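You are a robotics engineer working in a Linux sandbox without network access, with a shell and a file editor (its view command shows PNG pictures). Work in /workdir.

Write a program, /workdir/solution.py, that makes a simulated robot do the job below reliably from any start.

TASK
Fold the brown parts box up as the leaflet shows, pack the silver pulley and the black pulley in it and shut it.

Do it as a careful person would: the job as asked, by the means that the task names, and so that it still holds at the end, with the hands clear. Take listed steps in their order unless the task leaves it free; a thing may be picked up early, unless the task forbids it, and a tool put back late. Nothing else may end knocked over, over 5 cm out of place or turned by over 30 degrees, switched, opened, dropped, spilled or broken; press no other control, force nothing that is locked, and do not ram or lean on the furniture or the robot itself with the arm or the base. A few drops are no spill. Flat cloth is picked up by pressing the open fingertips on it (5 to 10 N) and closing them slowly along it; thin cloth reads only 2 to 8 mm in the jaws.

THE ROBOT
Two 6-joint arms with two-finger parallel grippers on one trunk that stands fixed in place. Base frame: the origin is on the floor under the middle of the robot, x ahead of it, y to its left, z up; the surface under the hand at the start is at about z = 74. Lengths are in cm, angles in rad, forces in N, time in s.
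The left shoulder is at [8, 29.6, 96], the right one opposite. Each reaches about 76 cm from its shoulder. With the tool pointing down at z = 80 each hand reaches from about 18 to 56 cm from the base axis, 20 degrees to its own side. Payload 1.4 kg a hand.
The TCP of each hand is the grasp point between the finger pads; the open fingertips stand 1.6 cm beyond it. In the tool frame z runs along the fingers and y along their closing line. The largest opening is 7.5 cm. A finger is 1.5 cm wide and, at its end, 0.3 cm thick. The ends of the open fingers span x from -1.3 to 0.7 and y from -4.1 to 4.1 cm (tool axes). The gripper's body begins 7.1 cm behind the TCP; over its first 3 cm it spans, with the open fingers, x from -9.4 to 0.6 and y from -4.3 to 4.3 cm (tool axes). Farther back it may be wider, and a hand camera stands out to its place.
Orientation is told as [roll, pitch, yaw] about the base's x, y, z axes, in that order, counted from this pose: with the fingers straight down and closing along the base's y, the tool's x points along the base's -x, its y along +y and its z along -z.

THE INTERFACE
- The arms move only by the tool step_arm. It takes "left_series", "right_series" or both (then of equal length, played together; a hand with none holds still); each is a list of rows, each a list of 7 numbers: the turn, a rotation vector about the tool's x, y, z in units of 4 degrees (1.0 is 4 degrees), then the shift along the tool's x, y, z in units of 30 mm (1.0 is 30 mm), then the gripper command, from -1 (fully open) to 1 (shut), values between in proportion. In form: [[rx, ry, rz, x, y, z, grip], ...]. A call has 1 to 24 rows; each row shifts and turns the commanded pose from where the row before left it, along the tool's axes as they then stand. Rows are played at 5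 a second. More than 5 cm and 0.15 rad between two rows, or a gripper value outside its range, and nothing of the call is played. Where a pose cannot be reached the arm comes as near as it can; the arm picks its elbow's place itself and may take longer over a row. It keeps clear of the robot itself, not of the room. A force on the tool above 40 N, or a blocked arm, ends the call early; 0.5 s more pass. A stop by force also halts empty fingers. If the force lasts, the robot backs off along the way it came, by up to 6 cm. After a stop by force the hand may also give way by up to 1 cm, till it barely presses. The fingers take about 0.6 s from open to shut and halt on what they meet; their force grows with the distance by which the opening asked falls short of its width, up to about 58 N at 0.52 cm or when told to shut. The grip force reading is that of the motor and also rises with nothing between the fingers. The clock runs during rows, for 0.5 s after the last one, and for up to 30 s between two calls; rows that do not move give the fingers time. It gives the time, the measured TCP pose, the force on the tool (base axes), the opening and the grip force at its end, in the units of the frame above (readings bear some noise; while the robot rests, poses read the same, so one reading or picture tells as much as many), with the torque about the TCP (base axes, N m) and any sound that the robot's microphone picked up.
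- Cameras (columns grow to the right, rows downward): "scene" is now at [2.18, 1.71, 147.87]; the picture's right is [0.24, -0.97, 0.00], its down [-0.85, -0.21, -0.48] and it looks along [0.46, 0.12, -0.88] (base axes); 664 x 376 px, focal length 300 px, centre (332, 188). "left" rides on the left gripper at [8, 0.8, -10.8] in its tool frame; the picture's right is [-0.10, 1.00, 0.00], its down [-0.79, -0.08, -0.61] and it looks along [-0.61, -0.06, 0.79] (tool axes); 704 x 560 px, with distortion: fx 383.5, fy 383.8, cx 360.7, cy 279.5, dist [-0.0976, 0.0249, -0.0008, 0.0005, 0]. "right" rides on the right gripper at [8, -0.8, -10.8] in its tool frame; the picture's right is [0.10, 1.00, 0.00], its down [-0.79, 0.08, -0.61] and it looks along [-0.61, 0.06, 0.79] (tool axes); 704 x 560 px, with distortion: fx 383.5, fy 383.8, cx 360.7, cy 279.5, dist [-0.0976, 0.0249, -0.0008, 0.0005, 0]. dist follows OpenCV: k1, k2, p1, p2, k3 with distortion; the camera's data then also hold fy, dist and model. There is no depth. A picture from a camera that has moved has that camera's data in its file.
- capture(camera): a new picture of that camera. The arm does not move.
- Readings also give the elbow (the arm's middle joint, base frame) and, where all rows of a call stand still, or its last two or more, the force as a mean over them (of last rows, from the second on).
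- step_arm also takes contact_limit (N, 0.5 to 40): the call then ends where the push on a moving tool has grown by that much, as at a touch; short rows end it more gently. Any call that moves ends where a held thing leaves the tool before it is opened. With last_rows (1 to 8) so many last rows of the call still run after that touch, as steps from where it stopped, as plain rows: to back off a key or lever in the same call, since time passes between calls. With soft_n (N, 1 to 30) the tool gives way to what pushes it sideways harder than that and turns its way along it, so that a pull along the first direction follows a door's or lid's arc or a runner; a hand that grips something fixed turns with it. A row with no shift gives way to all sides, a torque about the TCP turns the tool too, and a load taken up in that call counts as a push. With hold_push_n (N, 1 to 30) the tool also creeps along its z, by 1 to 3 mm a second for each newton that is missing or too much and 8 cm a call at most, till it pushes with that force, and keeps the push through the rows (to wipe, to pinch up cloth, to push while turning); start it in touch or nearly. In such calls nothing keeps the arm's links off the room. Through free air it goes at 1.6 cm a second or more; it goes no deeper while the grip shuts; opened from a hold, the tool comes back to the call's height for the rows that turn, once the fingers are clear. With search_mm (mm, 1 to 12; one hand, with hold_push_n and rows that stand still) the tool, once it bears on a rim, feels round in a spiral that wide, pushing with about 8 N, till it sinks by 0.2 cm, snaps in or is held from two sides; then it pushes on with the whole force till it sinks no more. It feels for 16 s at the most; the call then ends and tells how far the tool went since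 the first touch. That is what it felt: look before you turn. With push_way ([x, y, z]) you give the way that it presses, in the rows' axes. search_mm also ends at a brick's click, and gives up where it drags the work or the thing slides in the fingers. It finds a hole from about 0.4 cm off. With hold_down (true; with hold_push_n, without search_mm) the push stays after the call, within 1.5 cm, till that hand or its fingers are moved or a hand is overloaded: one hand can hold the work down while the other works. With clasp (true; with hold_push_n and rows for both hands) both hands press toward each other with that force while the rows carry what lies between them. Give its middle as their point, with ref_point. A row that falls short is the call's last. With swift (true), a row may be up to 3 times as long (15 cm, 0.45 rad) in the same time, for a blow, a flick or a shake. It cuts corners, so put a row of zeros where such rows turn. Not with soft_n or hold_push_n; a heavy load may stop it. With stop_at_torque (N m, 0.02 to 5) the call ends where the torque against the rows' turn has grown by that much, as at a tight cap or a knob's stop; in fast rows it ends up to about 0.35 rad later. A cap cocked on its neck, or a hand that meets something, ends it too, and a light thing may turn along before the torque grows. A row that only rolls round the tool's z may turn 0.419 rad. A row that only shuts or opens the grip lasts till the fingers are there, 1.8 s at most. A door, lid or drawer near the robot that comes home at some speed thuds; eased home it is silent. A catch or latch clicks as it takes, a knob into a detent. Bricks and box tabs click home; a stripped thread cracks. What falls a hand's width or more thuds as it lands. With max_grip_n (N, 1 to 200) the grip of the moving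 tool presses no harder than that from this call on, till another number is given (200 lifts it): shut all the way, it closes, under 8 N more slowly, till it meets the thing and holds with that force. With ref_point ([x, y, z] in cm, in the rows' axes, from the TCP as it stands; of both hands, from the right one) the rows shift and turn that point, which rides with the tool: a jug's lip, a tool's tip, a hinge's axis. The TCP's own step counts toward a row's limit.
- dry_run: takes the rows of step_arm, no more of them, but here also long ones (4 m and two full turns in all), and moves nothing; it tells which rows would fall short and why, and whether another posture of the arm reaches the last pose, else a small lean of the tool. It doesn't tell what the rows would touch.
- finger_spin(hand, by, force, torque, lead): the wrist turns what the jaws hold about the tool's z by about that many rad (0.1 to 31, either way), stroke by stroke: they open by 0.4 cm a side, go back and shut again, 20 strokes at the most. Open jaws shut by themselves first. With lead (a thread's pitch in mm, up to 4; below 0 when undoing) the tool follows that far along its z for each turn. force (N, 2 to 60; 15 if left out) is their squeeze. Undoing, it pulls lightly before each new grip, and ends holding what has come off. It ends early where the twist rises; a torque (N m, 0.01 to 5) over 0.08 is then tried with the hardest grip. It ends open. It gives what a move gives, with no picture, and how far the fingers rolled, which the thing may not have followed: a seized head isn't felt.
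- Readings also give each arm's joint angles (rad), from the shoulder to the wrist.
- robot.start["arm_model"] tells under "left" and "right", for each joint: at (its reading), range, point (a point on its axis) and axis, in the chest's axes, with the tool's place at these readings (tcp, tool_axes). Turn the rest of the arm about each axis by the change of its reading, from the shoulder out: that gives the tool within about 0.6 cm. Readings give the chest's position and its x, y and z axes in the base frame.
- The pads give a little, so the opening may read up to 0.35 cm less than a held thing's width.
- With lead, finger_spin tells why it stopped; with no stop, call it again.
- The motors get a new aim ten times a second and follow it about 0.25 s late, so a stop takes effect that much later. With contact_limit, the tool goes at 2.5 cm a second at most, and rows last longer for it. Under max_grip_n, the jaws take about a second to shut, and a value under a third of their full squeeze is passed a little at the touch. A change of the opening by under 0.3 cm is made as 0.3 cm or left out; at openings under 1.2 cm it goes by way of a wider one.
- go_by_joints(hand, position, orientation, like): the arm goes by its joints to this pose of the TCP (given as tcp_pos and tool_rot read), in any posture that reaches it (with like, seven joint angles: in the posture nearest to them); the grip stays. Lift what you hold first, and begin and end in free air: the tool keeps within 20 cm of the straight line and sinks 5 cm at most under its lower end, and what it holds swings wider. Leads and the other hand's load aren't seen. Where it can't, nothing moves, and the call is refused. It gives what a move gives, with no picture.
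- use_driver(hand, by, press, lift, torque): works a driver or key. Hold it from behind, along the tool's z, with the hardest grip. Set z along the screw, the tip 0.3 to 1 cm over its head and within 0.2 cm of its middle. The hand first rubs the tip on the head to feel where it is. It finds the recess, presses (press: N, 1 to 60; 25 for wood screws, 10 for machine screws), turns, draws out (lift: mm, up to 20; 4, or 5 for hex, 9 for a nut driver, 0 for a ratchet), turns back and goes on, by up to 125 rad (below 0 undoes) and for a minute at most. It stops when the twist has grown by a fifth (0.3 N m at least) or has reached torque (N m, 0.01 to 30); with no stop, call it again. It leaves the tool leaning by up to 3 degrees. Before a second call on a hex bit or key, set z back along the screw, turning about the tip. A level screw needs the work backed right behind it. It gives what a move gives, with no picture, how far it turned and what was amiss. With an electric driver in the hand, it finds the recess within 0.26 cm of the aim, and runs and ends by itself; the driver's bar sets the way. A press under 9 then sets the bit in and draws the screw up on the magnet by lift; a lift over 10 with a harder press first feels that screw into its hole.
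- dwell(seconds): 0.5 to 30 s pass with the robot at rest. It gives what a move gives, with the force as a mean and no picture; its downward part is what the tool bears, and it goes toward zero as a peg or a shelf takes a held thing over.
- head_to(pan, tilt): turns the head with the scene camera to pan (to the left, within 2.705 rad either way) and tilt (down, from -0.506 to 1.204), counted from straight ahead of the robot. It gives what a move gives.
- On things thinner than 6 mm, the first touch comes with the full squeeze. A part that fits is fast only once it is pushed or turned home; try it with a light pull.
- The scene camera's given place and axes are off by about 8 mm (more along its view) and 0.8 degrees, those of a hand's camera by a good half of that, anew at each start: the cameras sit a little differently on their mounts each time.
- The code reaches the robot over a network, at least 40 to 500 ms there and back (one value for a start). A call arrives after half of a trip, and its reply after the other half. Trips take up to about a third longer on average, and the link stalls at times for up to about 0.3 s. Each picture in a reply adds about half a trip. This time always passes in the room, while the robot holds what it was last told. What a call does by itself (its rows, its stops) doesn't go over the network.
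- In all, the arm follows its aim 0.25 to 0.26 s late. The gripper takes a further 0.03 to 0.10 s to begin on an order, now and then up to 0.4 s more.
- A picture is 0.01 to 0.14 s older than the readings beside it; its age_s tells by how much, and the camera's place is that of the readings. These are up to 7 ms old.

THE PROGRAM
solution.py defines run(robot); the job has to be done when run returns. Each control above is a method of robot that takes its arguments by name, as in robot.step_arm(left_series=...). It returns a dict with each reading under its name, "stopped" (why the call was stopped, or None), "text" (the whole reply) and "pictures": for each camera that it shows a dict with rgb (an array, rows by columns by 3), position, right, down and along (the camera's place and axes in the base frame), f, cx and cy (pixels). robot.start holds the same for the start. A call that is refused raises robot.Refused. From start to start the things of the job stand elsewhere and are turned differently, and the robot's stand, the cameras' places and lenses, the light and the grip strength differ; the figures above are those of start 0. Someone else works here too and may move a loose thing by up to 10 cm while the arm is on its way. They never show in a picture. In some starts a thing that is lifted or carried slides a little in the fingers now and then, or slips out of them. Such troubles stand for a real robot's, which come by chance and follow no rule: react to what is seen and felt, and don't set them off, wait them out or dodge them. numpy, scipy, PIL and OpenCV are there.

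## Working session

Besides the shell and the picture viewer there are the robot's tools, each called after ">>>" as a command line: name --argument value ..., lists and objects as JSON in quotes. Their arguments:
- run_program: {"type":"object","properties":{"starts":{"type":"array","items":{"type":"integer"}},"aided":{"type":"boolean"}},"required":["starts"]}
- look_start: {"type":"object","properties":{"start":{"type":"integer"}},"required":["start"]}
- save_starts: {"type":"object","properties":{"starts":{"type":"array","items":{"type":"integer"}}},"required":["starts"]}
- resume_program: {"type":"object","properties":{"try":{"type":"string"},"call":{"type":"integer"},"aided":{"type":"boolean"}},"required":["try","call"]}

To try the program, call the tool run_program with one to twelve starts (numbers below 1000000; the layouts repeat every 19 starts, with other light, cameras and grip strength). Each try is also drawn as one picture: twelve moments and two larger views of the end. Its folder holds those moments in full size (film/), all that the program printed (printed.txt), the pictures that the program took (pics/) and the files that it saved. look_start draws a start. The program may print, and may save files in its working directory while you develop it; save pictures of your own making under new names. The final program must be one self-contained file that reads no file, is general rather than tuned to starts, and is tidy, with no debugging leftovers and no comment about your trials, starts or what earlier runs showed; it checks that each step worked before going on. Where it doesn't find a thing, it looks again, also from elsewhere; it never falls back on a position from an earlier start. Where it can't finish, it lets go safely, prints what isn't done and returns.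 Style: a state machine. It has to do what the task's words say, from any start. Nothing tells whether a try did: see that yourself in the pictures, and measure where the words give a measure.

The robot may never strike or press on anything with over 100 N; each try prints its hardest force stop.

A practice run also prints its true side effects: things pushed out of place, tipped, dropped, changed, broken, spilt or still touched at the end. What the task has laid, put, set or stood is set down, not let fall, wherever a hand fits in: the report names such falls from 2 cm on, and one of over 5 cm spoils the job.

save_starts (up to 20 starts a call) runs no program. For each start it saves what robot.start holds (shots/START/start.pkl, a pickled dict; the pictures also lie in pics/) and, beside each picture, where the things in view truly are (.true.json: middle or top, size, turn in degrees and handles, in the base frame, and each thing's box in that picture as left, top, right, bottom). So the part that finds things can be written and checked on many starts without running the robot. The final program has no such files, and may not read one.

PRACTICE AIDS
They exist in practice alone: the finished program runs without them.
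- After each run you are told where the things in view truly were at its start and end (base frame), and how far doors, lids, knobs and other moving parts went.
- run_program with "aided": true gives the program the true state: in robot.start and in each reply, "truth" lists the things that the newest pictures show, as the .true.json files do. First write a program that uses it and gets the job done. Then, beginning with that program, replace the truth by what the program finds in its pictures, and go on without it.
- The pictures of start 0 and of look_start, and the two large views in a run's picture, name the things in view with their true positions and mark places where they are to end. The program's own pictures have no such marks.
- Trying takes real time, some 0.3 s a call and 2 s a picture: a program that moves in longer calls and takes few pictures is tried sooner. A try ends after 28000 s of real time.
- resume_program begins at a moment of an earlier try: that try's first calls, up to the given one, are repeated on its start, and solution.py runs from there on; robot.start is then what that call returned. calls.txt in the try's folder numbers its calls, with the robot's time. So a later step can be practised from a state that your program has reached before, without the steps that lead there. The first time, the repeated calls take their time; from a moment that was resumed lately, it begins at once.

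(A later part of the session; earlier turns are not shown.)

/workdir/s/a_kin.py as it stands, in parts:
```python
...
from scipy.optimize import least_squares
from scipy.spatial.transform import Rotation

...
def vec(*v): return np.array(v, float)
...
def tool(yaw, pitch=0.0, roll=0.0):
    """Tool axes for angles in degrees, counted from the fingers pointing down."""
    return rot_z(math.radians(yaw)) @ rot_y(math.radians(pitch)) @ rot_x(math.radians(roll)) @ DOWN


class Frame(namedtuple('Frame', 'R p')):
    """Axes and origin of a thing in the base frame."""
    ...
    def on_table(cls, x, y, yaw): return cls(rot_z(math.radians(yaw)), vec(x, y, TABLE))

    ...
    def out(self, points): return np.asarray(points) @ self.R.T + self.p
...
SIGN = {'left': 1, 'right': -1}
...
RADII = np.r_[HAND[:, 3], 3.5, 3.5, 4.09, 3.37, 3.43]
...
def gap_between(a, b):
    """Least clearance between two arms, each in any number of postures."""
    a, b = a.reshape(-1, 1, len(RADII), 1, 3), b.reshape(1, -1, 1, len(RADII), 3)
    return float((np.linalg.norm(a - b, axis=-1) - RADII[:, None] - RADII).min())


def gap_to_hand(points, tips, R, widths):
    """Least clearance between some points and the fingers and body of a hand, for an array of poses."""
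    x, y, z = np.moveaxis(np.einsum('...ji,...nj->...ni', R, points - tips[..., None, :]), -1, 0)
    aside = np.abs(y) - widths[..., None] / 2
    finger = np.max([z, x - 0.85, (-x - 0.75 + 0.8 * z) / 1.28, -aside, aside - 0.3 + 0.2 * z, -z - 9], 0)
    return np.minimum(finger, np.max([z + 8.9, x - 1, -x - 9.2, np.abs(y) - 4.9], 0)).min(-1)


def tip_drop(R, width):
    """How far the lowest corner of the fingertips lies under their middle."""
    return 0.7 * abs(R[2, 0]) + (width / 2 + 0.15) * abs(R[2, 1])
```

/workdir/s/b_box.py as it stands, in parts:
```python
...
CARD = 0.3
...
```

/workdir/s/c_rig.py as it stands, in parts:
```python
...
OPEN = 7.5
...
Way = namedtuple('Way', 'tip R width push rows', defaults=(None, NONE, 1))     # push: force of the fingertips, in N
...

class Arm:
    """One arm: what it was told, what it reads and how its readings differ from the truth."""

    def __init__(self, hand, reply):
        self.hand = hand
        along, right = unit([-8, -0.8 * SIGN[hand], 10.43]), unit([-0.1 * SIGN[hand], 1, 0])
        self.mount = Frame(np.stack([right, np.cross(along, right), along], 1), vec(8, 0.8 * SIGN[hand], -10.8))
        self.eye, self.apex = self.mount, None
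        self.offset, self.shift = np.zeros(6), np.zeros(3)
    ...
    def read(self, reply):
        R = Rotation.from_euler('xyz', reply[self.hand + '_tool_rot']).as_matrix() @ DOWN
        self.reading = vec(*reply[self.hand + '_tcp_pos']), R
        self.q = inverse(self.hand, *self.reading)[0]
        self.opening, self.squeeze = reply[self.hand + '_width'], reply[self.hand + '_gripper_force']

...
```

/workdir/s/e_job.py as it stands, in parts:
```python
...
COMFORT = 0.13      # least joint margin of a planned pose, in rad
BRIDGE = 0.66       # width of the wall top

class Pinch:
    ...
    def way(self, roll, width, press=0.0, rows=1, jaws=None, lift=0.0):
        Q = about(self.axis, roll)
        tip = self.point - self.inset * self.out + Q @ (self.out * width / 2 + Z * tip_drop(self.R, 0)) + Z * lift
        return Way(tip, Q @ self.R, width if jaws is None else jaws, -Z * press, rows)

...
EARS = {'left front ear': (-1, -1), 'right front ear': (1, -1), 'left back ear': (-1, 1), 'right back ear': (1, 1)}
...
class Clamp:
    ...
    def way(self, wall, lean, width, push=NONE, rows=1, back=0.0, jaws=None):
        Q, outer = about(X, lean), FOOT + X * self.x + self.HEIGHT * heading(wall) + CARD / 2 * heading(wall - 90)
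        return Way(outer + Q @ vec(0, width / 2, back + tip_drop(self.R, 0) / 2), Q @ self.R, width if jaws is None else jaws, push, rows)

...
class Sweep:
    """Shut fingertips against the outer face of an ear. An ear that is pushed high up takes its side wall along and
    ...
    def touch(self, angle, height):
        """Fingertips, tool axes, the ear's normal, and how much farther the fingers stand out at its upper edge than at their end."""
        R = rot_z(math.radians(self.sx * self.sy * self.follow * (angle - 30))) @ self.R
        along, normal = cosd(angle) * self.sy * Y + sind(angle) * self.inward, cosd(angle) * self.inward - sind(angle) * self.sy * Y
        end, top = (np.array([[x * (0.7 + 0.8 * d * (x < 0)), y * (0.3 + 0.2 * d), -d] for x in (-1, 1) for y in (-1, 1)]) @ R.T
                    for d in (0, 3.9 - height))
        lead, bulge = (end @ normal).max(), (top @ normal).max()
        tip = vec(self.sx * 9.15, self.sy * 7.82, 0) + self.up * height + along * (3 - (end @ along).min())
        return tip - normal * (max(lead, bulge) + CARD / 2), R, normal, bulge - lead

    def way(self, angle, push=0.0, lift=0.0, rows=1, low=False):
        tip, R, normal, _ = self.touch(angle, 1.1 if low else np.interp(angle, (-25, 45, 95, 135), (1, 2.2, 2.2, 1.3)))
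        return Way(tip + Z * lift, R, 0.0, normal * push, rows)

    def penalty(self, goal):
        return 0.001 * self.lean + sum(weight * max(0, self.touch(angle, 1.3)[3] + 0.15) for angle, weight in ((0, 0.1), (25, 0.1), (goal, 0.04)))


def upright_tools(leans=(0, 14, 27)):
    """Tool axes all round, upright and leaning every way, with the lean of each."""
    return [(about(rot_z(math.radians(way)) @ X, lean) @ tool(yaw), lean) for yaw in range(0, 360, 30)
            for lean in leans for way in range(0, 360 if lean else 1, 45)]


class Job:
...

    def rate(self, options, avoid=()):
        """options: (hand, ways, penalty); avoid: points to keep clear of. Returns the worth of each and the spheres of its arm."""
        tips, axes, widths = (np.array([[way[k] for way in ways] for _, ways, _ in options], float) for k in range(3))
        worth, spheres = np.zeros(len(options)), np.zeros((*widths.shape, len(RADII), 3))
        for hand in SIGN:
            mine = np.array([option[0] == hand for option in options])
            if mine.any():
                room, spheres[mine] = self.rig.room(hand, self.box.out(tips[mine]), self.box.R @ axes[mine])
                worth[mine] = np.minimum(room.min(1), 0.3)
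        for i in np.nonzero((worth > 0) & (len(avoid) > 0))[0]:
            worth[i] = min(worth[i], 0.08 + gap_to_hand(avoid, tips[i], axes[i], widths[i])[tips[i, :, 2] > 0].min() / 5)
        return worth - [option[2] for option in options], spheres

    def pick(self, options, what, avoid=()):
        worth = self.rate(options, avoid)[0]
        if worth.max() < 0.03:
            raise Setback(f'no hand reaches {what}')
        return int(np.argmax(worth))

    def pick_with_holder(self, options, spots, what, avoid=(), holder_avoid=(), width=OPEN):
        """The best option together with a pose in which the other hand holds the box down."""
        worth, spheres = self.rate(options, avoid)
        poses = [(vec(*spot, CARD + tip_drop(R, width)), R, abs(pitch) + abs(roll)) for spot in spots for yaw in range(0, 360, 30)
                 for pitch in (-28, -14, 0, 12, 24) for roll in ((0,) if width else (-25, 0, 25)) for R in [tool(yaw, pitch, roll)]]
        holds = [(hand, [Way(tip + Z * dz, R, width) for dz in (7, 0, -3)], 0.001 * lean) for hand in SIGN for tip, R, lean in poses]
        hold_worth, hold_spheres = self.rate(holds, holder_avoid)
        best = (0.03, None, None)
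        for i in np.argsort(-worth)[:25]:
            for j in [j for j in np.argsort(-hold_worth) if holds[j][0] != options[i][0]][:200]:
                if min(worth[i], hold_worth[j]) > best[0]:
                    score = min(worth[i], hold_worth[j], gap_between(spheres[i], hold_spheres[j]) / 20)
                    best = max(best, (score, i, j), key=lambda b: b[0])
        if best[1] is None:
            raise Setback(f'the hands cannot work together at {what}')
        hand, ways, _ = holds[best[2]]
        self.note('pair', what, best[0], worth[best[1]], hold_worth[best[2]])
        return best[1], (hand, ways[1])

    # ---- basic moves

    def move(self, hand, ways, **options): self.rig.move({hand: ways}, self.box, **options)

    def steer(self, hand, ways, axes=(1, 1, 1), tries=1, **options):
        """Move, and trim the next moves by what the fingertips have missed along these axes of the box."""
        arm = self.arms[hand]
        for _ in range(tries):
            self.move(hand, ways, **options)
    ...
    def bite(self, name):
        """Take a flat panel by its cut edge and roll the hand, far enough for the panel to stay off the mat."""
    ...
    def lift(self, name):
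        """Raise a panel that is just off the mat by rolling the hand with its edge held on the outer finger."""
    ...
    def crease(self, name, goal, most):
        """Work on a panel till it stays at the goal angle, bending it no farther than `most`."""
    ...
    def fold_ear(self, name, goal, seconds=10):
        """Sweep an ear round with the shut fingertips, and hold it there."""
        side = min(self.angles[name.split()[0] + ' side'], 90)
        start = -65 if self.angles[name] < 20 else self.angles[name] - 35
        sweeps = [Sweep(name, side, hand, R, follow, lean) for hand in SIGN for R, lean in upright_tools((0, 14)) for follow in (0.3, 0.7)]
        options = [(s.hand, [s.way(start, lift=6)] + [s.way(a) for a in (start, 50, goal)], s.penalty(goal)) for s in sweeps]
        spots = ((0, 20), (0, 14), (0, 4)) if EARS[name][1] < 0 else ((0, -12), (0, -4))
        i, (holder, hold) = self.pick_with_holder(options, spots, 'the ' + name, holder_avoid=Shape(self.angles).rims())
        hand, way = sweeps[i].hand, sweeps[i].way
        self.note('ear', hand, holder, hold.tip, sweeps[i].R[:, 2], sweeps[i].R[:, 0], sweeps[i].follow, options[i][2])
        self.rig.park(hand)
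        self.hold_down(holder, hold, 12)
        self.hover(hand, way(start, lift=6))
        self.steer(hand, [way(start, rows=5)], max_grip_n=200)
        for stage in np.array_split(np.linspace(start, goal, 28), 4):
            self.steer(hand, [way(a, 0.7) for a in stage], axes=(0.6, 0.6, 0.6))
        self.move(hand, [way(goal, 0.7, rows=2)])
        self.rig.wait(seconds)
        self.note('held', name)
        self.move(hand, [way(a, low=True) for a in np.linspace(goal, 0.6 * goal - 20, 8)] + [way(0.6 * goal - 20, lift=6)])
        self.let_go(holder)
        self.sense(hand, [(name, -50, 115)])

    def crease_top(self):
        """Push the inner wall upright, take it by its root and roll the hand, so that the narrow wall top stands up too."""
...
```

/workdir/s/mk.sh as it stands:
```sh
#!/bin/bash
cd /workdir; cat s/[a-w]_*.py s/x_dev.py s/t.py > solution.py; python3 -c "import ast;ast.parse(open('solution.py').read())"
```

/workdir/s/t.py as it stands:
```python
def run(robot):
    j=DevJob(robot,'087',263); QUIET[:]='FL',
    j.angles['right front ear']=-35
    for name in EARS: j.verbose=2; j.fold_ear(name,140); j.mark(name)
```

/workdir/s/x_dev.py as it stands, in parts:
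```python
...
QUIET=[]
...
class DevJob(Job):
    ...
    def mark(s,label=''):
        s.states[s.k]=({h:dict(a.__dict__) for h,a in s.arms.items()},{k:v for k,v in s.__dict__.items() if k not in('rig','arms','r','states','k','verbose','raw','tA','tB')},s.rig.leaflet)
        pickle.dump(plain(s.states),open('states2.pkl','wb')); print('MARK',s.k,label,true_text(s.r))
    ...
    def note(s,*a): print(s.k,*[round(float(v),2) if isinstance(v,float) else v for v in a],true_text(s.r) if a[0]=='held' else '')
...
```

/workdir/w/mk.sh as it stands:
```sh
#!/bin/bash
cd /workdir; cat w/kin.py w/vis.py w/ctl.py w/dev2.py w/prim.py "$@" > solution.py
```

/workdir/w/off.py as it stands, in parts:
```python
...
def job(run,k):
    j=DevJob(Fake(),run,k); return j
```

```bash
cd /workdir; python3 - <<'E'
s=open('s/e_job.py').read()
a=s.index("    def rate("); b=s.index("    # ---- basic moves")
s=s[:a]+'''    def rate(self, options, avoid=()):
        """options: (hand, ways, penalty); avoid: points to keep clear of. Returns the room that each leaves and the spheres of its arm."""
        tips, axes, widths = (np.array([[way[k] for way in ways] for _, ways, _ in options], float) for k in range(3))
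        room, spheres = np.zeros(len(options)), np.zeros((*widths.shape, len(RADII), 3))
        for hand in SIGN:
            mine = np.array([option[0] == hand for option in options])
            if mine.any():
                margins, spheres[mine] = self.rig.room(hand, self.box.out(tips[mine]), self.box.R @ axes[mine])
                room[mine] = margins.min(1)
        for i in np.nonzero((room > 0) & (len(avoid) > 0))[0]:
            room[i] = min(room[i], 0.08 + gap_to_hand(avoid, tips[i], axes[i], widths[i])[tips[i, :, 2] > 0].min() / 5)
        return room, spheres

    @staticmethod
    def worth(room, penalty): return np.where(room > LEAST_ROOM, np.minimum(room, 0.3) - 2 * np.maximum(0, COMFORT - room) - penalty, -np.inf)

    def pick(self, options, what, avoid=()):
        worth = self.worth(self.rate(options, avoid)[0], [option[2] for option in options])
        if worth.max() == -np.inf:
            raise OutOfReach(f'no hand reaches {what}')
        return int(np.argmax(worth))

    def pick_with_holder(self, options, spots, what, avoid=(), holder_avoid=()):
        """The best option together with a pose in which the other hand holds the box down."""
        room, spheres = self.rate(options, avoid)
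        poses = [(vec(*spot, CARD + tip_drop(R, OPEN)), R, abs(pitch)) for spot in spots for yaw in range(0, 360, 30)
                 for pitch in (-28, -14, 0, 12, 24) for R in [tool(yaw, pitch)]]
        holds = [(hand, [Way(tip + Z * dz, R, OPEN) for dz in (7, 0, -3)], 0.001 * lean) for hand in SIGN for tip, R, lean in poses]
        hold_room, hold_spheres = self.rate(holds, holder_avoid)
        order = np.argsort(-self.worth(hold_room, [hold[2] for hold in holds]))
        best = (-np.inf, None, None)
        for i in np.argsort(-self.worth(room, [option[2] for option in options]))[:40]:
            for j in [j for j in order if holds[j][0] != options[i][0]][:200]:
                least, penalty = min(room[i], hold_room[j]), options[i][2] + holds[j][2]
                if self.worth(least, penalty) > best[0]:
                    worth = self.worth(min(least, gap_between(spheres[i], hold_spheres[j]) / 20 - 0.07), penalty)
                    best = max(best, (worth, i, j), key=lambda b: b[0])
        if best[1] is None:
            raise OutOfReach(f'the hands cannot work together at {what}')
        hand, ways, _ = holds[best[2]]
        self.note('pair', what, float(best[0]), room[best[1]], hold_room[best[2]], gap_between(spheres[best[1]], hold_spheres[best[2]]))
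        return best[1], (hand, ways[1])

'''+s[b:]
s=s.replace("BRIDGE = 0.66 ","LEAST_ROOM = 0.04\nBRIDGE = 0.66 ")
s=s.replace("for follow in (0.3, 0.7)]","for follow in (0, 0.3, 0.6)]").replace("upright_tools((0, 14)) for follow","upright_tools((0, 14, 25)) for follow")
open('s/e_job.py','w').write(s)
s=open('s/c_rig.py').read()
s=s.replace('''class Arm:''','''class OutOfReach(Setback):
    """The arms cannot do a step where the box lies."""


class Arm:''')
open('s/c_rig.py','w').write(s)
E
cat > w/e.py <<'E'
exec(open('/workdir/w/off.py').read())
class Stop(Exception): pass
j=job('087',263)
def stop(*a,**k): raise Stop
j.rig.park=stop
for name in EARS:
    t=time.time()
    try: j.fold_ear(name,140)
    except Stop: pass
    except Setback as e: print(e)
    print(time.time()-t)
E
python3 w/e.py
```

```text
263 pair the left front ear -0.01 0.37 0.57 16.22 
263 ear right left [ 0.  20.   0.3] [-0.3   0.3  -0.91] [ 0.44 -0.8  -0.41] 0 0.31 
0.5848305225372314
263 pair the right front ear 0.19 0.28 0.57 15.6 
263 ear right left [ 0.  20.   0.3] [ 0.    0.42 -0.91] [-0.5   0.78  0.37] 0 0.09 
0.5445306301116943
263 pair the left back ear 0.19 0.3 0.51 8.69 
263 ear left right [  0.  -12.    0.3] [-0.   -0.42 -0.91] [-0.   -0.91  0.42] 0 0.11 
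0.5283007621765137
263 pair the right back ear 0.19 0.37 0.33 10.1 
263 ear left right [  0.  -12.    0.3] [-0.   -0.42 -0.91] [-0.   -0.91  0.42] 0 0.11 
0.5199689865112305
```

```bash
cd /workdir; python3 - <<'E'
s=open('s/e_job.py').read()
a=s.index("        order = np.argsort(-self.worth(hold_room"); b=s.index("        if best[1] is None:")
s=s[:a]+'''        hold_hands, hold_penalty = np.array([hold[0] for hold in holds]), np.array([hold[2] for hold in holds])
        best = (-np.inf, None, None)
        for i in np.argsort(-self.worth(room, [option[2] for option in options]))[:150]:
            least, penalty = np.minimum(room[i], hold_room), options[i][2] + hold_penalty
            rivals = np.nonzero((hold_hands != options[i][0]) & (self.worth(least, penalty) > best[0]))[0]
            if len(rivals):
                gaps = np.array([gap_between(spheres[i], hold_spheres[j]) for j in rivals])
                worth = self.worth(np.minimum(least[rivals], gaps / 20 - 0.07), penalty[rivals])
                best = max(best, (worth.max(), i, rivals[np.argmax(worth)]), key=lambda b: b[0])
'''+s[b:]
s=s.replace("spots = ((0, 20), (0, 14), (0, 4)) if EARS[name][1] < 0 else ((0, -12), (0, -4))","spots = [(x, y) for x in (-4, 4) for y in (-12, -4, 4, 14, 22)]")
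open('s/e_job.py','w').write(s)
s=open('s/a_kin.py').read()
a=s.index("    a, b = a.reshape(-1, 1, len(RADII)"); b=s.index("def gap_to_hand")
s=s[:a]+'''    distance = cdist(a.reshape(-1, 3), b.reshape(-1, 3)).reshape(-1, len(RADII), b.size // 3).min(0) - RADII[:, None]
    return float((distance.min(0).reshape(-1, len(RADII)) - RADII).min())


'''+s[b:]
s=s.replace("from scipy.spatial.transform","from scipy.spatial.distance import cdist\nfrom scipy.spatial.transform")
open('s/a_kin.py','w').write(s)
E
python3 w/e.py
```

```text
263 pair the left front ear -0.01 0.37 0.71 9.39 
263 ear right left [-4.  14.   0.3] [-0.3   0.3  -0.91] [ 0.44 -0.8  -0.41] 0 0.31 
0.6064331531524658
263 pair the right front ear 0.19 0.28 0.71 9.16 
263 ear right left [-4.  14.   0.3] [ 0.    0.42 -0.91] [-0.5   0.78  0.37] 0 0.09 
0.490525484085083
263 pair the left back ear 0.19 0.3 0.54 7.3 
263 ear left right [ -4.  -12.    0.3] [-0.   -0.42 -0.91] [-0.   -0.91  0.42] 0 0.11 
0.4848060607910156
263 pair the right back ear 0.19 0.37 0.39 10.76 
263 ear left right [ -4.  -12.    0.3] [-0.   -0.42 -0.91] [-0.   -0.91  0.42] 0 0.11 
0.49181318283081055
```

```bash
cd /workdir; cat > w/e.py <<'E'
exec(open('/workdir/w/off.py').read())
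j=job('087',263)
name='left front ear'; start=-65; goal=140
for bx in (40.4,43,46):
  j.box=Frame.on_table(bx,9.2,-4)
  sweeps=[Sweep(name,90,hand,R,follow,lean) for hand in SIGN for R,lean in upright_tools((0,14,25)) for follow in (0,.3,.6)]
  options=[(s.hand,[s.way(start,lift=6)]+[s.way(a) for a in (start,50,goal)],s.penalty(goal)) for s in sweeps]
  room,_=j.rate(options); w=j.worth(room,[o[2] for o in options])
  for hand in SIGN:
    idx=[i for i in np.argsort(-w) if options[i][0]==hand][:3]
    for i in idx: s=sweeps[i]; print(bx,hand,'%.2f %.2f'%(room[i],options[i][2]),s.follow,s.R[:,0],s.R[:,2],[round(s.touch(a,1.3)[3],2) for a in (0,25,140)])
E
python3 w/e.py
```

```text
40.4 left 0.21 0.10 0.6 [ 0.05  0.95 -0.3 ] [ 0.3  -0.3  -0.91] [np.float64(-0.02), np.float64(0.13), np.float64(0.69)]
40.4 left 0.25 0.15 0 [0. 1. 0.] [ 0.  0. -1.] [np.float64(0.52), np.float64(0.47), np.float64(0.4)]
40.4 left 0.22 0.12 0 [0.   0.97 0.24] [ 0.    0.24 -0.97] [np.float64(0.52), np.float64(0.21), np.float64(-0.01)]
40.4 right 0.31 0.27 0 [ 0.48 -0.85 -0.23] [-0.17  0.17 -0.97] [np.float64(0.89), np.float64(0.73), np.float64(1.44)]
40.4 right 0.23 0.22 0.3 [ 0.5  -0.87  0.  ] [ 0.  0. -1.] [np.float64(0.49), np.float64(0.52), np.float64(2.14)]
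40.4 right 0.20 0.20 0.3 [ 0.48 -0.85  0.23] [ 0.17 -0.17 -0.97] [np.float64(0.11), np.float64(0.32), np.float64(2.65)]
43 left 0.30 0.06 0 [-0.01  0.99  0.17] [ 0.17  0.17 -0.97] [np.float64(0.1), np.float64(-0.13), np.float64(0.45)]
43 left 0.30 0.06 0 [0. 1. 0.] [ 0.24 -0.   -0.97] [np.float64(-0.12), np.float64(-0.11), np.float64(0.87)]
43 left 0.32 0.10 0.3 [ 0.51  0.86 -0.06] [ 0.17 -0.17 -0.97] [np.float64(0.03), np.float64(0.08), np.float64(0.92)]
43 right 0.31 0.11 0.3 [ 0.51 -0.86 -0.06] [ 0.17  0.17 -0.97] [np.float64(-0.04), np.float64(-0.09), np.float64(1.83)]
43 right 0.34 0.12 0.3 [ 0.49 -0.87  0.12] [ 0.24 -0.   -0.97] [np.float64(-0.15), np.float64(-0.06), np.float64(2.32)]
43 right 0.31 0.16 0 [ 0.5  -0.78 -0.37] [ 0.    0.42 -0.91] [np.float64(0.45), np.float64(0.04), np.float64(1.33)]
46 left 0.33 0.03 0.6 [0. 1. 0.] [ 0.24 -0.   -0.97] [np.float64(-0.12), np.float64(-0.11), np.float64(-0.03)]
46 left 0.39 0.03 0.6 [-0.45  0.87 -0.21] [ 0.42 -0.   -0.91] [np.float64(-0.24), np.float64(-0.49), np.float64(0.06)]
46 left 0.38 0.04 0.3 [0. 1. 0.] [ 0.24 -0.   -0.97] [np.float64(-0.12), np.float64(-0.11), np.float64(0.33)]
46 right 0.32 0.12 0.3 [ 0.49 -0.87  0.12] [ 0.24 -0.   -0.97] [np.float64(-0.15), np.float64(-0.06), np.float64(2.32)]
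46 right 0.46 0.13 0 [ 0.51 -0.86 -0.06] [ 0.17  0.17 -0.97] [np.float64(-0.0), np.float64(-0.09), np.float64(2.19)]
46 right 0.32 0.13 0 [ 0.49 -0.87  0.12] [ 0.24 -0.   -0.97] [np.float64(-0.19), np.float64(-0.06), np.float64(2.58)]
```

```bash
cd /workdir; python3 - <<'E'
s=open('s/e_job.py').read()
s=s.replace("gaps / 20 - 0.07","gaps / 12 - 0.15").replace("np.minimum(room, 0.3) - 2","np.minimum(room, 0.22) - 2")
a=s.index("        lead, bulge = (end @ normal)"); b=s.index("    def way(self, angle, push=0.0, lift=0.0, rows=1, low")
s=s[:a]+'''        corners = np.r_[end, top]
        reach = corners @ normal
        lever = np.average(corners @ along, weights=np.exp(4 * reach))
        tip = vec(self.sx * 9.15, self.sy * 7.82, 0) + self.up * height + along * (3.4 - lever) - normal * (reach.max() + CARD / 2)
        return tip, R, normal, reach[4:].max() - reach[:4].max()

'''+s[b:]
s=s.replace("((0, 0.1), (25, 0.1), (goal, 0.04))","((0, 0.12), (25, 0.12), (goal, 0.02))")
open('s/e_job.py','w').write(s)
E
cat > w/e.py <<'E'
exec(open('/workdir/w/off.py').read())
class Stop(Exception): pass
j=job('087',263)
def stop(*a,**k): raise Stop
j.rig.park=stop
for name in EARS:
    try: j.fold_ear(name,140)
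    except Stop: pass
    except Setback as e: print(e)
E
python3 w/e.py; sh s/mk.sh
```

```text
263 pair the left front ear 0.0 0.16 0.71 5.29 
263 ear right left [-4.  14.   0.3] [ 0.17 -0.17 -0.97] [ 0.48 -0.85  0.23] 0.3 0.16 
263 pair the right front ear 0.13 0.32 0.71 11.41 
263 ear right left [-4.  14.   0.3] [ 0.    0.42 -0.91] [-0.87  0.45  0.21] 0 0.09 
263 pair the left back ear 0.15 0.21 0.23 7.92 
263 ear left right [  4.  -12.    0.3] [ 0.17 -0.17 -0.97] [-0.01 -0.99  0.17] 0 0.06 
263 pair the right back ear 0.14 0.27 0.54 6.69 
263 ear left right [ -4.  -12.    0.3] [-0.   -0.24 -0.97] [-0.87 -0.49  0.12] 0 0.08 
```

>>> resume_program --try "087_start6" --call 263 --aided true

```text
start 6: the program ran to its end; ended at 921 s after 69 calls; force stops 0; side effects: none; picture: runs/091_start6/film.png
truly, at the start (base frame, cm): brown parts box middle [34.8, 3.3, 74.1], turned -19.0 degrees; silver pulley middle [51.8, -10.0, 75.3], turned 134.0 degrees; brown parts box inside top [34.9, 3.5, 74.3], turned -19.0 degrees; black pulley middle [29.3, -18.9, 75.3], turned 109.0 degrees; brown parts box left back ear middle [27.6, 16.4, 74.1], turned to 0.0 degrees (shut 90.0, open 0.0); brown parts box back wall middle [38.1, 12.9, 74.1], turned to -0.0 degrees (shut 90.0, open 0.0); brown parts box left side middle [24.3, 6.9, 74.1], turned to 0.0 degrees (shut 90.0, open 0.0); brown parts box left lid wing middle [31.7, 25.5, 74.1], turned to 0.0 degrees (shut 90.0, open 0.0); brown parts box lid middle [41.2, 22.0, 74.1], turned to 0.0 degrees (shut 90.0, open 0.0); brown parts box inner wall middle [30.1, -10.5, 74.1], turned to 0.0 degrees (shut 90.0, open 0.0); brown parts box right back ear middle [48.6, 9.3, 74.1], turned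 to 0.0 degrees (shut 90.0, open 0.0); brown parts box left front ear middle [21.0, -2.8, 74.1], turned to 0.0 degrees (shut 90.0, open 0.0); brown parts box wall top middle [30.8, -8.4, 74.1], turned to 0.0 degrees (shut 90.0, open 0.0); brown parts box front wall middle [31.6, -6.3, 74.1], turned to -0.0 degrees (shut 90.0, open 0.0); brown parts box right side middle [45.3, -0.3, 74.1], turned to 0.0 degrees (shut 90.0, open 0.0); brown parts box right lid wing middle [50.9, 19.0, 74.1], turned to 0.0 degrees (shut 90.0, open 0.0)
truly, at the end (base frame, cm): brown parts box middle [41.1, 9.4, 74.2], turned -5.0 degrees; silver pulley middle [51.8, -10.0, 75.3], turned 134.0 degrees; brown parts box inside top [41.2, 9.6, 74.3], turned -5.0 degrees; black pulley middle [29.3, -18.9, 75.3], turned 109.0 degrees; brown parts box left front ear middle [33.0, 0.8, 76.2], turned to 51.0 degrees (shut 90.0, open 0.0); brown parts box right back ear middle [48.9, 16.8, 76.2], turned to 84.7 degrees (shut 90.0, open 0.0); brown parts box wall top middle [40.0, -2.9, 74.2], turned to -0.1 degrees (shut 90.0, open 0.0); brown parts box front wall middle [40.2, -0.6, 74.2], turned to 0.0 degrees (shut 90.0, open 0.0); brown parts box inner wall middle [39.8, -5.2, 74.2], turned to 0.1 degrees (shut 90.0, open 0.0); brown parts box back wall middle [42.1, 19.5, 74.2], turned to -0.0 degrees (shut 90.0, open 0.0); brown parts box right side middle [50.4, 8.6, 76.1], turned to 86.2 degrees (shut 90.0, open 0.0); brown parts box right front ear middle [47.3, 1.0, 76.2], turned to 89.1 degrees (shut 90.0, open 0.0); brown parts box right lid wing middle [53.1, 28.4, 74.2], turned to 0.1 degrees (shut 90.0, open 0.0); brown parts box left side middle [31.9, 10.3, 76.1], turned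 to 87.7 degrees (shut 90.0, open 0.0); brown parts box lid middle [42.9, 29.1, 74.1], turned to 0.0 degrees (shut 90.0, open 0.0); brown parts box left back ear middle [34.9, 18.2, 76.2], turned to 81.3 degrees (shut 90.0, open 0.0)
truly, parts that move: brown parts box left back ear turns from 90 (shut) to 0 (open) degrees: 0 at the start, -36.7 to 81.3 on the way, 81.3 at the end; brown parts box back wall turns from 90 (shut) to 0 (open) degrees: -0 at the start, -0.2 to 0.1 on the way, -0 at the end; brown parts box left side turns from 90 (shut) to 0 (open) degrees: 0 at the start, 0 to 94.7 on the way, 87.7 at the end; brown parts box left lid wing turns from 90 (shut) to 0 (open) degrees: 0 at the start, 0 to 0.1 on the way, 0.1 at the end; brown parts box lid turns from 90 (shut) to 0 (open) degrees: 0 at the start, 0 to 0 on the way, 0 at the end; brown parts box inner wall turns from 90 (shut) to 0 (open) degrees: 0 at the start, 0 to 0.1 on the way, 0.1 at the end; brown parts box right back ear turns from 90 (shut) to 0 (open) degrees: 0 at the start, -35.4 to 142.3 on the way, 84.7 at the end; brown parts box left front ear turns from 90 (shut) to 0 (open) degrees: 0 at the start, -36.5 to 85 on the way, 51 at the end
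  -12.    0.3] [ 0.3  -0.3  -0.91] [-0.05 -0.95  0.3 ] 0 0.04 
  see 304 left [-0.21  0.3  -0.22] 343/0.48 295/0.62 BAD FL 96 true 100
  305 l to [-12.48   5.31   0.86] err [ 0.08 -0.03  0.05] [ 0.  -0.1 -0.1] w0.0 g44.1 LS=87 RS=85 LFE=51 RFE=89 RBE=-35 B(41.2,9.4,74.2,-5.0,0)
  306 l to [-10.71   7.4    1.03] err [0.28 0.14 0.1 ] [ 0.2 -0.8  0.4] w0.0 g44.7 LS=87 RS=85 LFE=51 RFE=89 RBE=-35 B(41.2,9.4,74.2,-5.0,0)
  307 l to [-7.78 11.33  2.07] err [-0.26  0.02 -0.08] [-0.1 -0.3 -0.1] w0.0 g44.7 LS=87 RS=85 LFE=51 RFE=89 RBE=-35 B(41.2,9.4,74.2,-5.0,0)
  308 l to [-5.8   8.83  2.35] err [-0.29  0.07 -0.07] [-0.2  0.1 -0.2] w0.0 g44.3 LS=88 RS=85 LFE=51 RFE=89 RBE=-35 B(41.2,9.4,74.2,-5.0,0)
  309 l to [-5.58  5.43  1.45] err [-0.17 -0.06 -0.07] [-0.2  0.4 -0.3] w0.0 g44.4 LS=88 RS=85 LFE=51 RFE=89 RBE=-35 B(41.2,9.4,74.2,-5.0,0)
  310 l to [-5.58  5.43  1.45] err [-0.16 -0.06 -0.06] [-0.2  0.4 -0.3] w0.0 g44.6 LS=88 RS=85 LFE=51 RFE=89 RBE=-35 B(41.2,9.4,74.2,-5.0,0)
311 held left back ear LS=88 RS=85 LFE=51 RFE=89 RBE=-35 B(41.2,9.5,74.2,-5.0,0)
  see 315 left [-0.23  0.46 -0.31] 292/0.60 418/0.64 LBE=80
MARK 315 left back ear LS=88 RS=85 LFE=51 RFE=89 LBE=81 RBE=-35 B(41.2,9.5,74.2,-5.0,0)
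315 pair the right back ear 0.07 0.25 0.45 7.51 
315 ear left right [ -4.  -12.    0.3] [-0.   -0.42 -0.91] [-0.5  -0.78  0.37] 0 0.15 
  see 321 left [ 0.11  0.29 -0.57] 222/0.37 491/0.55
  322 l to [11.77  5.13  0.74] err [0.05 0.13 0.26] [ 0.2 -0.1  0.1] w0.0 g44.5 LS=88 RS=85 LFE=51 RFE=89 RBE=-35 B(41.2,9.5,74.2,-5.0,0)
  323 l to [11.85  9.87  0.83] err [-0.2  -0.15 -0.05] [-0.1  0.2  0.1] w0.0 g44.3 LS=88 RS=85 LFE=51 RFE=89 LBE=81 RBE=-22 B(41.2,9.5,74.2,-5.0,0)
  324 l to [ 8.35 10.95  2.1 ] err [ 0.03 -0.31 -0.41] [-0.   0.4  0.1] w0.0 g44.6 LS=88 RS=86 LFE=51 RFE=89 LBE=81 RBE=31 B(41.2,9.5,74.2,-5.0,0)
  325 l to [6.25 8.83 2.5 ] err [ 0.14  0.38 -0.19] [-0.1  0.   0.1] w0.0 g44.6 LS=88 RS=86 LFE=51 RFE=89 LBE=81 RBE=76 B(41.1,9.5,74.2,-5.0,0)
  326 l to [6.73 5.53 1.55] err [0.01 0.09 0.29] [-0.  -0.4 -0.1] w0.0 g44.7 LS=88 RS=86 LFE=51 RFE=89 LBE=81 RBE=141 B(41.1,9.5,74.2,-5.0,0)
  327 l to [6.73 5.53 1.55] err [0.04 0.03 0.25] [-0.  -0.4 -0.1] w0.0 g43.7 LS=88 RS=86 LFE=51 RFE=89 LBE=81 RBE=142 B(41.1,9.5,74.2,-5.0,0)
328 held right back ear LS=88 RS=86 LFE=51 RFE=89 LBE=81 RBE=142 B(41.1,9.5,74.2,-5.0,0)
  see 332 left [-0.08  0.43 -0.25] 234/0.29 481/0.53 RBE=85
MARK 332 right back ear LS=88 RS=86 LFE=51 RFE=89 LBE=81 RBE=85 B(41.1,9.4,74.2,-5.0,0)
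```

```bash
cd /workdir; cut -c1-150 runs/091_start6/printed.txt | head -26
```

```text
263 pair the left front ear 0.05 0.16 0.4 3.7 
263 ear left right [  4.   -12.     0.63] [ 0.3  -0.3  -0.91] [ 0.05  0.95 -0.3 ] 0.3 0.08 
  see 269 left [-0.12 -0.15  0.28] 136/0.78 279/0.60 BAD FL 93 true 100
  270 l to [-11.41  -7.56   1.  ] err [-0.03  0.15 -0.01] [ 0.2  0.2 -0.1] w0.0 g44.7 LS=95 RS=93 LFE=-36 LBE=-37 RBE=-35 B(40.4,9.2,74.2,-4.0,0)
  271 l to [-10.67 -10.75   1.1 ] err [ 0.21 -0.09  0.29] [-0.5 -0.8 -0.1] w0.0 g44.1 LS=94 RS=93 LFE=-20 LBE=-37 RBE=-35 B(40.4,9.2,74.2,-4.0,0)
  272 l to [ -7.61 -11.8    2.01] err [-0.16  0.07 -0.19] [ 0.1 -0.3 -0.4] w0.0 g44.9 LS=94 RS=93 LFE=22 LBE=-37 RBE=-35 B(40.4,9.2,74.2,-4.0,0)
  273 l to [-5.46 -9.35  2.2 ] err [-0.65 -0.99 -0.02] [-1.2  0.9 -1.6] w0.0 g44.1 LS=93 RS=93 LFE=56 LBE=-37 RBE=-35 B(40.4,9.2,74.2,-4.0,0)
  274 l to [-4.99 -5.88  1.3 ] err [-0.02 -2.63  0.89] [-4.6 -0.2 -3. ] w0.0 g44.3 LS=92 RS=92 LFE=84 LBE=-37 RBE=-35 B(40.9,9.4,74.1,-5.0,0)
  275 l to [-4.99 -5.88  1.3 ] err [ 0.02 -2.55  0.9 ] [-6.4 -0.5 -3.9] w0.0 g44.3 LS=92 RS=92 LFE=85 LBE=-37 RBE=-35 B(41.0,9.5,74.1,-5.0,0)
276 held left front ear LS=92 RS=92 LFE=85 LBE=-37 RBE=-35 B(41.0,9.5,74.2,-6.0,0)
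  see 280 left [ 0.04 -0.23  0.2 ] 270/0.64 156/0.76 LFE=43 BAD LFE 43 true 51 BAD LS 91 true 87
MARK 280 left front ear LS=87 RS=92 LFE=51 RFE=-35 LBE=-37 B(41.1,9.4,74.2,-6.0,0)
280 pair the right front ear 0.13 0.26 0.68 11.43 
280 ear right left [-4.  14.   0.3] [ 0.    0.42 -0.91] [-0.87  0.45  0.21] 0 0.09 
  see 287 right [ 0.27  0.11 -0.06] 279/0.56 538/0.58 BAD FL 93 true 100
  288 r to [11.24 -6.36  1.  ] err [0.2  0.01 0.5 ] [-0.  -0.4 -0.2] w0.0 g37.4 LS=87 RS=92 RFE=-35 LBE=-37 RBE=-35 B(41.1,9.4,74.2,-6.0,0)
  289 r to [11.48 -9.5   1.1 ] err [-0.68  0.07 -0.76] [-0.6  0.9  0.2] w0.0 g37.7 LS=87 RS=92 RFE=-10 LBE=-37 RBE=-35 B(41.1,9.4,74.2,-6.0,0)
  290 r to [  8.05 -10.98   2.01] err [ 0.06  0.05 -0.31] [ 0.   0.7 -0.1] w0.0 g37.8 LS=87 RS=92 RFE=28 LBE=-37 RBE=-35 B(41.1,9.4,74.2,-6.0,0)
  291 r to [ 6.18 -8.71  2.2 ] err [ 0.29 -0.32 -0.14] [-0.5  0.1 -0.1] w0.0 g37.8 LS=87 RS=92 LFE=51 RFE=78 LBE=-37 B(41.1,9.4,74.2,-6.0,0)
  292 r to [ 4.27 -3.88  1.3 ] err [ 0.78 -0.79  0.45] [-0.8  0.  -1.2] w0.0 g37.6 LS=87 RS=91 LFE=51 RFE=139 LBE=-37 B(41.2,9.4,74.2,-5.0,0)
  293 r to [ 4.27 -3.88  1.3 ] err [0.51 0.44 0.61] [ 0.1 -1.1 -0.6] w0.0 g37.6 LS=87 RS=90 LFE=51 RFE=150 LBE=-37 B(41.2,9.4,74.1,-5.0,0)
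294 held right front ear LS=87 RS=90 LFE=51 RFE=150 LBE=-37 B(41.2,9.4,74.2,-5.0,0)
  see 298 right [ 0.2  -0.06  0.2 ] 259/0.63 447/0.65 RFE=90 BAD FL 95 true 100
MARK 298 right front ear LS=87 RS=85 LFE=51 RFE=89 LBE=-37 B(41.2,9.4,74.2,-5.0,0)
298 pair the left back ear 0.18 0.24 0.46 6.81 
298 ear left right [ -4.  -12.    0.3] [ 0.3  -0.3  -0.91] [-0.05 -0.95  0.3 ] 0 0.04 
```

```bash
cd /workdir; cat > s/t.py <<'E'
def run(robot):
    j=DevJob(robot,'091',332); QUIET[:]='FL',
    j.verbose=2; j.fold_ear('left front ear',140); j.mark('ear'); j.verbose=0
    QUIET[:]='FL','LBE','RBE'
    j.crease('inner wall',33,100)
    j.crease_top(); j.mark('top')
    j.bite('front wall'); j.mark('bite')
    j.lift('front wall'); j.mark('lift')
E
sh s/mk.sh
```

```text
(no output)
```

>>> resume_program --try "091_start6" --call 332 --aided true

```text
start 6: the program ran to its end; ended at 1166 s after 99 calls; force stops 0; side effects: none; picture: runs/092_start6/film.png
truly, at the start (base frame, cm): brown parts box middle [34.8, 3.3, 74.1], turned -19.0 degrees; silver pulley middle [51.8, -10.0, 75.3], turned 134.0 degrees; brown parts box inside top [34.9, 3.5, 74.3], turned -19.0 degrees; black pulley middle [29.3, -18.9, 75.3], turned 109.0 degrees; brown parts box left back ear middle [27.6, 16.4, 74.1], turned to 0.0 degrees (shut 90.0, open 0.0); brown parts box back wall middle [38.1, 12.9, 74.1], turned to -0.0 degrees (shut 90.0, open 0.0); brown parts box left side middle [24.3, 6.9, 74.1], turned to 0.0 degrees (shut 90.0, open 0.0); brown parts box left lid wing middle [31.7, 25.5, 74.1], turned to 0.0 degrees (shut 90.0, open 0.0); brown parts box lid middle [41.2, 22.0, 74.1], turned to 0.0 degrees (shut 90.0, open 0.0); brown parts box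 inner wall middle [30.1, -10.5, 74.1], turned to 0.0 degrees (shut 90.0, open 0.0); brown parts box right back ear middle [48.6, 9.3, 74.1], turned to 0.0 degrees (shut 90.0, open 0.0); brown parts box left front ear middle [21.0, -2.8, 74.1], turned to 0.0 degrees (shut 90.0, open 0.0); brown parts box wall top middle [30.8, -8.4, 74.1], turned to 0.0 degrees (shut 90.0, open 0.0); brown parts box front wall middle [31.6, -6.3, 74.1], turned to -0.0 degrees (shut 90.0, open 0.0); brown parts box right side middle [45.3, -0.3, 74.1], turned to 0.0 degrees (shut 90.0, open 0.0); brown parts box right lid wing middle [50.9, 19.0, 74.1], turned to 0.0 degrees (shut 90.0, open 0.0)
truly, at the end (base frame, cm): brown parts box middle [41.9, 12.6, 74.2], turned -5.0 degrees; silver pulley middle [51.8, -10.0, 75.3], turned 134.0 degrees; brown parts box inside top [41.9, 12.7, 74.3], turned -5.0 degrees; black pulley middle [29.3, -18.9, 75.3], turned 109.0 degrees; brown parts box inner wall middle [41.1, 2.3, 78.7], turned to 38.0 degrees (shut 90.0, open 0.0); brown parts box wall top middle [41.0, 1.3, 76.8], turned to 49.5 degrees (shut 90.0, open 0.0); brown parts box front wall middle [41.1, 2.8, 75.3], turned to 36.1 degrees (shut 90.0, open 0.0); brown parts box right front ear middle [48.1, 4.0, 76.3], turned to 86.2 degrees (shut 90.0, open 0.0); brown parts box left front ear middle [33.8, 4.4, 76.6], turned to 67.4 degrees (shut 90.0, open 0.0); brown parts box right side middle [51.2, 11.8, 76.1], turned to 85.6 degrees (shut 90.0, open 0.0); brown parts box left side middle [32.3, 13.3, 76.1], turned to 76.0 degrees (shut 90.0, open 0.0); brown parts box right back ear middle [49.6, 20.0, 76.2], turned to 83.8 degrees (shut 90.0, open 0.0); brown parts box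 left back ear middle [35.1, 21.3, 76.6], turned to 80.5 degrees (shut 90.0, open 0.0); brown parts box back wall middle [42.7, 22.7, 74.1], turned to -0.0 degrees (shut 90.0, open 0.0); leaflet middle [71.7, 10.3, 87.3], turned -97.0 degrees; brown parts box lid middle [43.5, 32.2, 74.1], turned to 0.0 degrees (shut 90.0, open 0.0)
truly, parts that move: brown parts box left back ear turns from 90 (shut) to 0 (open) degrees: 0 at the start, -36.7 to 136.8 on the way, 80.5 at the end; brown parts box back wall turns from 90 (shut) to 0 (open) degrees: -0 at the start, -0.2 to 0.1 on the way, -0 at the end; brown parts box left side turns from 90 (shut) to 0 (open) degrees: 0 at the start, 0 to 94.7 on the way, 76 at the end; brown parts box left lid wing turns from 90 (shut) to 0 (open) degrees: 0 at the start, 0 to 0.1 on the way, 0.1 at the end; brown parts box lid turns from 90 (shut) to 0 (open) degrees: 0 at the start, 0 to 0 on the way, 0 at the end; brown parts box inner wall turns from 90 (shut) to 0 (open) degrees: 0 at the start, -0.1 to 71.8 on the way, 38 at the end; brown parts box right back ear turns from 90 (shut) to 0 (open) degrees: 0 at the start, -35.4 to 142.3 on the way, 83.8 at the end; brown parts box left front ear turns from 90 (shut) to 0 (open) degrees: 0 at the start, -36.5 to 85 on the way, 67.4 at the end
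51 RFE=89 LBE=81 RBE=85 B(41.2,9.5,74.2,-5.0,0)
349 pinch inner wall left [ -1.5  -12.73   0.3 ] 0.0 
  see 353 left [0.28 0.08 0.05] 268/0.58 336/0.66 BAD RFE 94 true 89
357 held inner wall 2.18 LS=90 RS=86 LFE=51 RFE=89 IW=4 B(41.3,9.7,74.2,-5.0,0)
  see 360 left [ 0.31 -0.05  0.05] 228/0.65 339/0.64 IW=-6 WT=7 BAD RFE 94 true 89
MARK 360 inner wall LS=90 RS=86 LFE=51 RFE=89 IW=4 B(41.4,9.9,74.2,-5.0,0)
360 pinch inner wall left [ -1.5  -12.73   0.3 ] 0.0 
  see 363 left [ 0.3   0.03 -0.02] 248/0.56 341/0.64 BAD RFE 95 true 89
368 held inner wall 3.34 LS=90 RS=86 LFE=51 RFE=89 WT=5 IW=38 B(41.4,9.8,74.2,-5.0,0)
  see 371 left [0.3  0.01 0.05] 212/0.70 341/0.63 IW=11 WT=5 BAD RFE 96 true 89
MARK 371 inner wall LS=90 RS=86 LFE=51 RFE=89 IW=17 B(41.5,10.1,74.2,-5.0,0)
371 pinch inner wall left [ -1.5  -12.73   0.3 ] 0.0 
  see 374 left [ 0.39  0.21 -0.04] 243/0.50 328/0.63 BAD RFE 96 true 89
378 held inner wall LS=90 RS=86 LFE=51 RFE=89 WT=13 IW=53 B(41.6,10.9,74.2,-5.0,0)
  see 381 left [ 0.31  0.04 -0.03] 223/0.62 246/0.71 IW=22 WT=6 BAD RFE 97 true 89
MARK 381 inner wall LS=90 RS=86 LFE=51 RFE=89 IW=28 B(41.6,10.9,74.2,-5.0,0)
381 pinch inner wall left [ -1.5  -12.73   0.3 ] 0.0 
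388 held inner wall LS=90 RS=86 LFE=50 RFE=88 WT=11 IW=64 B(41.8,11.8,74.2,-5.0,0)
  see 391 left [ 0.23 -0.02 -0.05] 237/0.60 250/0.72 IW=20 WT=17
MARK 391 inner wall LS=90 RS=86 LFE=50 RFE=88 IW=36 B(41.8,11.9,74.2,-5.0,0)
391 pinch inner wall left [ -1.5  -12.73   0.3 ] 0.0 
  see 394 left [ 0.25  0.04 -0.01] 334/0.41 307/0.56 BAD RFE 96 true 88 BAD LBE 85 true 80
407 held inner wall 0.42 LS=90 RS=86 LFE=70 RFE=88 WT=84 IW=51 B(41.8,11.7,74.2,-5.0,0)
  see 411 left [ 0.3   0.12 -0.02] 198/0.33 316/0.36 IW=7 WT=18 BAD WT 18 true 48 BAD IW 7 true 41
MARK 411 top LS=90 RS=86 LFE=51 RFE=88 WT=48 IW=41 B(41.8,12.3,74.2,-5.0,0)
411 pinch front wall left [ 1.5  -8.16  0.3 ] 0.0 
  see 414 left [0.14 0.08 0.14] 378/0.18 406/0.48
418 held front wall 3.7 LS=84 RS=86 LFE=84 RFE=81 FW=36 WT=86 IW=32 B(41.8,12.0,74.2,-5.0,0)
  see 421 left [0.07 0.05 0.16] 389/0.28 316/0.43 FW=2 BAD FW 2 true 13 BAD RFE 87 true 81
MARK 421 bite LS=84 RS=86 LFE=55 RFE=81 FW=13 WT=49 IW=38 B(41.9,12.5,74.2,-5.0,0)
421 pinch front wall left [ 1.5  -8.16  0.3 ] 0.0 
428 held front wall LS=76 RS=86 LFE=82 RFE=86 FW=66 WT=58 IW=37 B(41.9,12.5,74.1,-5.0,0)
  see 431 left [0.16 0.14 0.06] 390/0.32 423/0.50 FW=37 BAD LFE 53 true 67
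MARK 431 lift LS=76 RS=86 LFE=67 RFE=86 FW=36 WT=50 IW=38 B(41.9,12.6,74.2,-5.0,0)
```

```bash
cd /workdir; cut -c1-150 runs/092_start6/printed.txt | head -22
```

```text
332 pair the left front ear 0.14 0.21 0.26 10.72 
332 ear right left [-4.  14.   0.3] [ 0.17  0.17 -0.97] [ 0.86 -0.51  0.06] 0 0.07 
  see 338 right [-0.27 -0.08 -0.03] 347/0.53 417/0.47 BAD FL 93 true 100
  339 r to [ -9.04 -10.98   1.74] err [0.09 0.33 0.24] [ 0.2  0.  -0.1] w0.0 g39.6 LS=88 LFE=51 LBE=81 RBE=85 B(41.1,9.4,74.2,-5.0,0)
  340 r to [ -7.49 -10.39   2.25] err [0.24 0.43 0.15] [ 1.1 -0.8 -0.3] w0.0 g39.4 LS=88 LFE=52 RFE=89 LBE=81 RBE=85 B(41.1,9.4,74.2,-5.0,0)
  341 r to [-4.64 -9.94  2.33] err [-0.31  0.02 -0.09] [ 0.8 -0.   0.3] w0.0 g39.2 LS=91 LFE=72 RFE=89 LBE=81 RBE=85 B(41.1,9.4,74.2,-5.0,0)
  342 r to [-3.99 -8.3   2.05] err [-0.72 -1.24  0.1 ] [-1.2  1.2 -0.2] w0.0 g39.4 LS=92 LFE=79 RFE=89 LBE=81 RBE=85 B(41.1,9.4,74.1,-5.0,0)
  343 r to [-4.27 -6.67  1.45] err [-0.52 -2.88  0.69] [-5.8  1.7 -1.4] w0.0 g39.9 LS=92 LFE=80 RFE=89 LBE=81 RBE=85 B(41.1,9.4,74.1,-5.0,0)
  344 r to [-4.27 -6.67  1.45] err [-0.47 -2.86  0.7 ] [-8.3  1.7 -2. ] w0.0 g39.5 LS=92 LFE=80 RFE=89 LBE=81 RBE=85 B(41.2,9.5,74.1,-5.0,0)
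345 held left front ear LS=92 LFE=82 RFE=89 LBE=81 RBE=85 B(41.2,9.5,74.1,-5.0,0)
  see 349 right [-0.32 -0.05 -0.01] 484/0.39 250/0.50 LFE=50 BAD FL 96 true 100
MARK 349 ear LS=90 LFE=51 RFE=89 LBE=81 RBE=85 B(41.2,9.5,74.2,-5.0,0)
349 pinch inner wall left [ -1.5  -12.73   0.3 ] 0.0 
  see 353 left [0.28 0.08 0.05] 268/0.58 336/0.66 BAD RFE 94 true 89
357 held inner wall 2.18 LS=90 RS=86 LFE=51 RFE=89 IW=4 B(41.3,9.7,74.2,-5.0,0)
  see 360 left [ 0.31 -0.05  0.05] 228/0.65 339/0.64 IW=-6 WT=7 BAD RFE 94 true 89
MARK 360 inner wall LS=90 RS=86 LFE=51 RFE=89 IW=4 B(41.4,9.9,74.2,-5.0,0)
360 pinch inner wall left [ -1.5  -12.73   0.3 ] 0.0 
  see 363 left [ 0.3   0.03 -0.02] 248/0.56 341/0.64 BAD RFE 95 true 89
368 held inner wall 3.34 LS=90 RS=86 LFE=51 RFE=89 WT=5 IW=38 B(41.4,9.8,74.2,-5.0,0)
  see 371 left [0.3  0.01 0.05] 212/0.70 341/0.63 IW=11 WT=5 BAD RFE 96 true 89
MARK 371 inner wall LS=90 RS=86 LFE=51 RFE=89 IW=17 B(41.5,10.1,74.2,-5.0,0)
```

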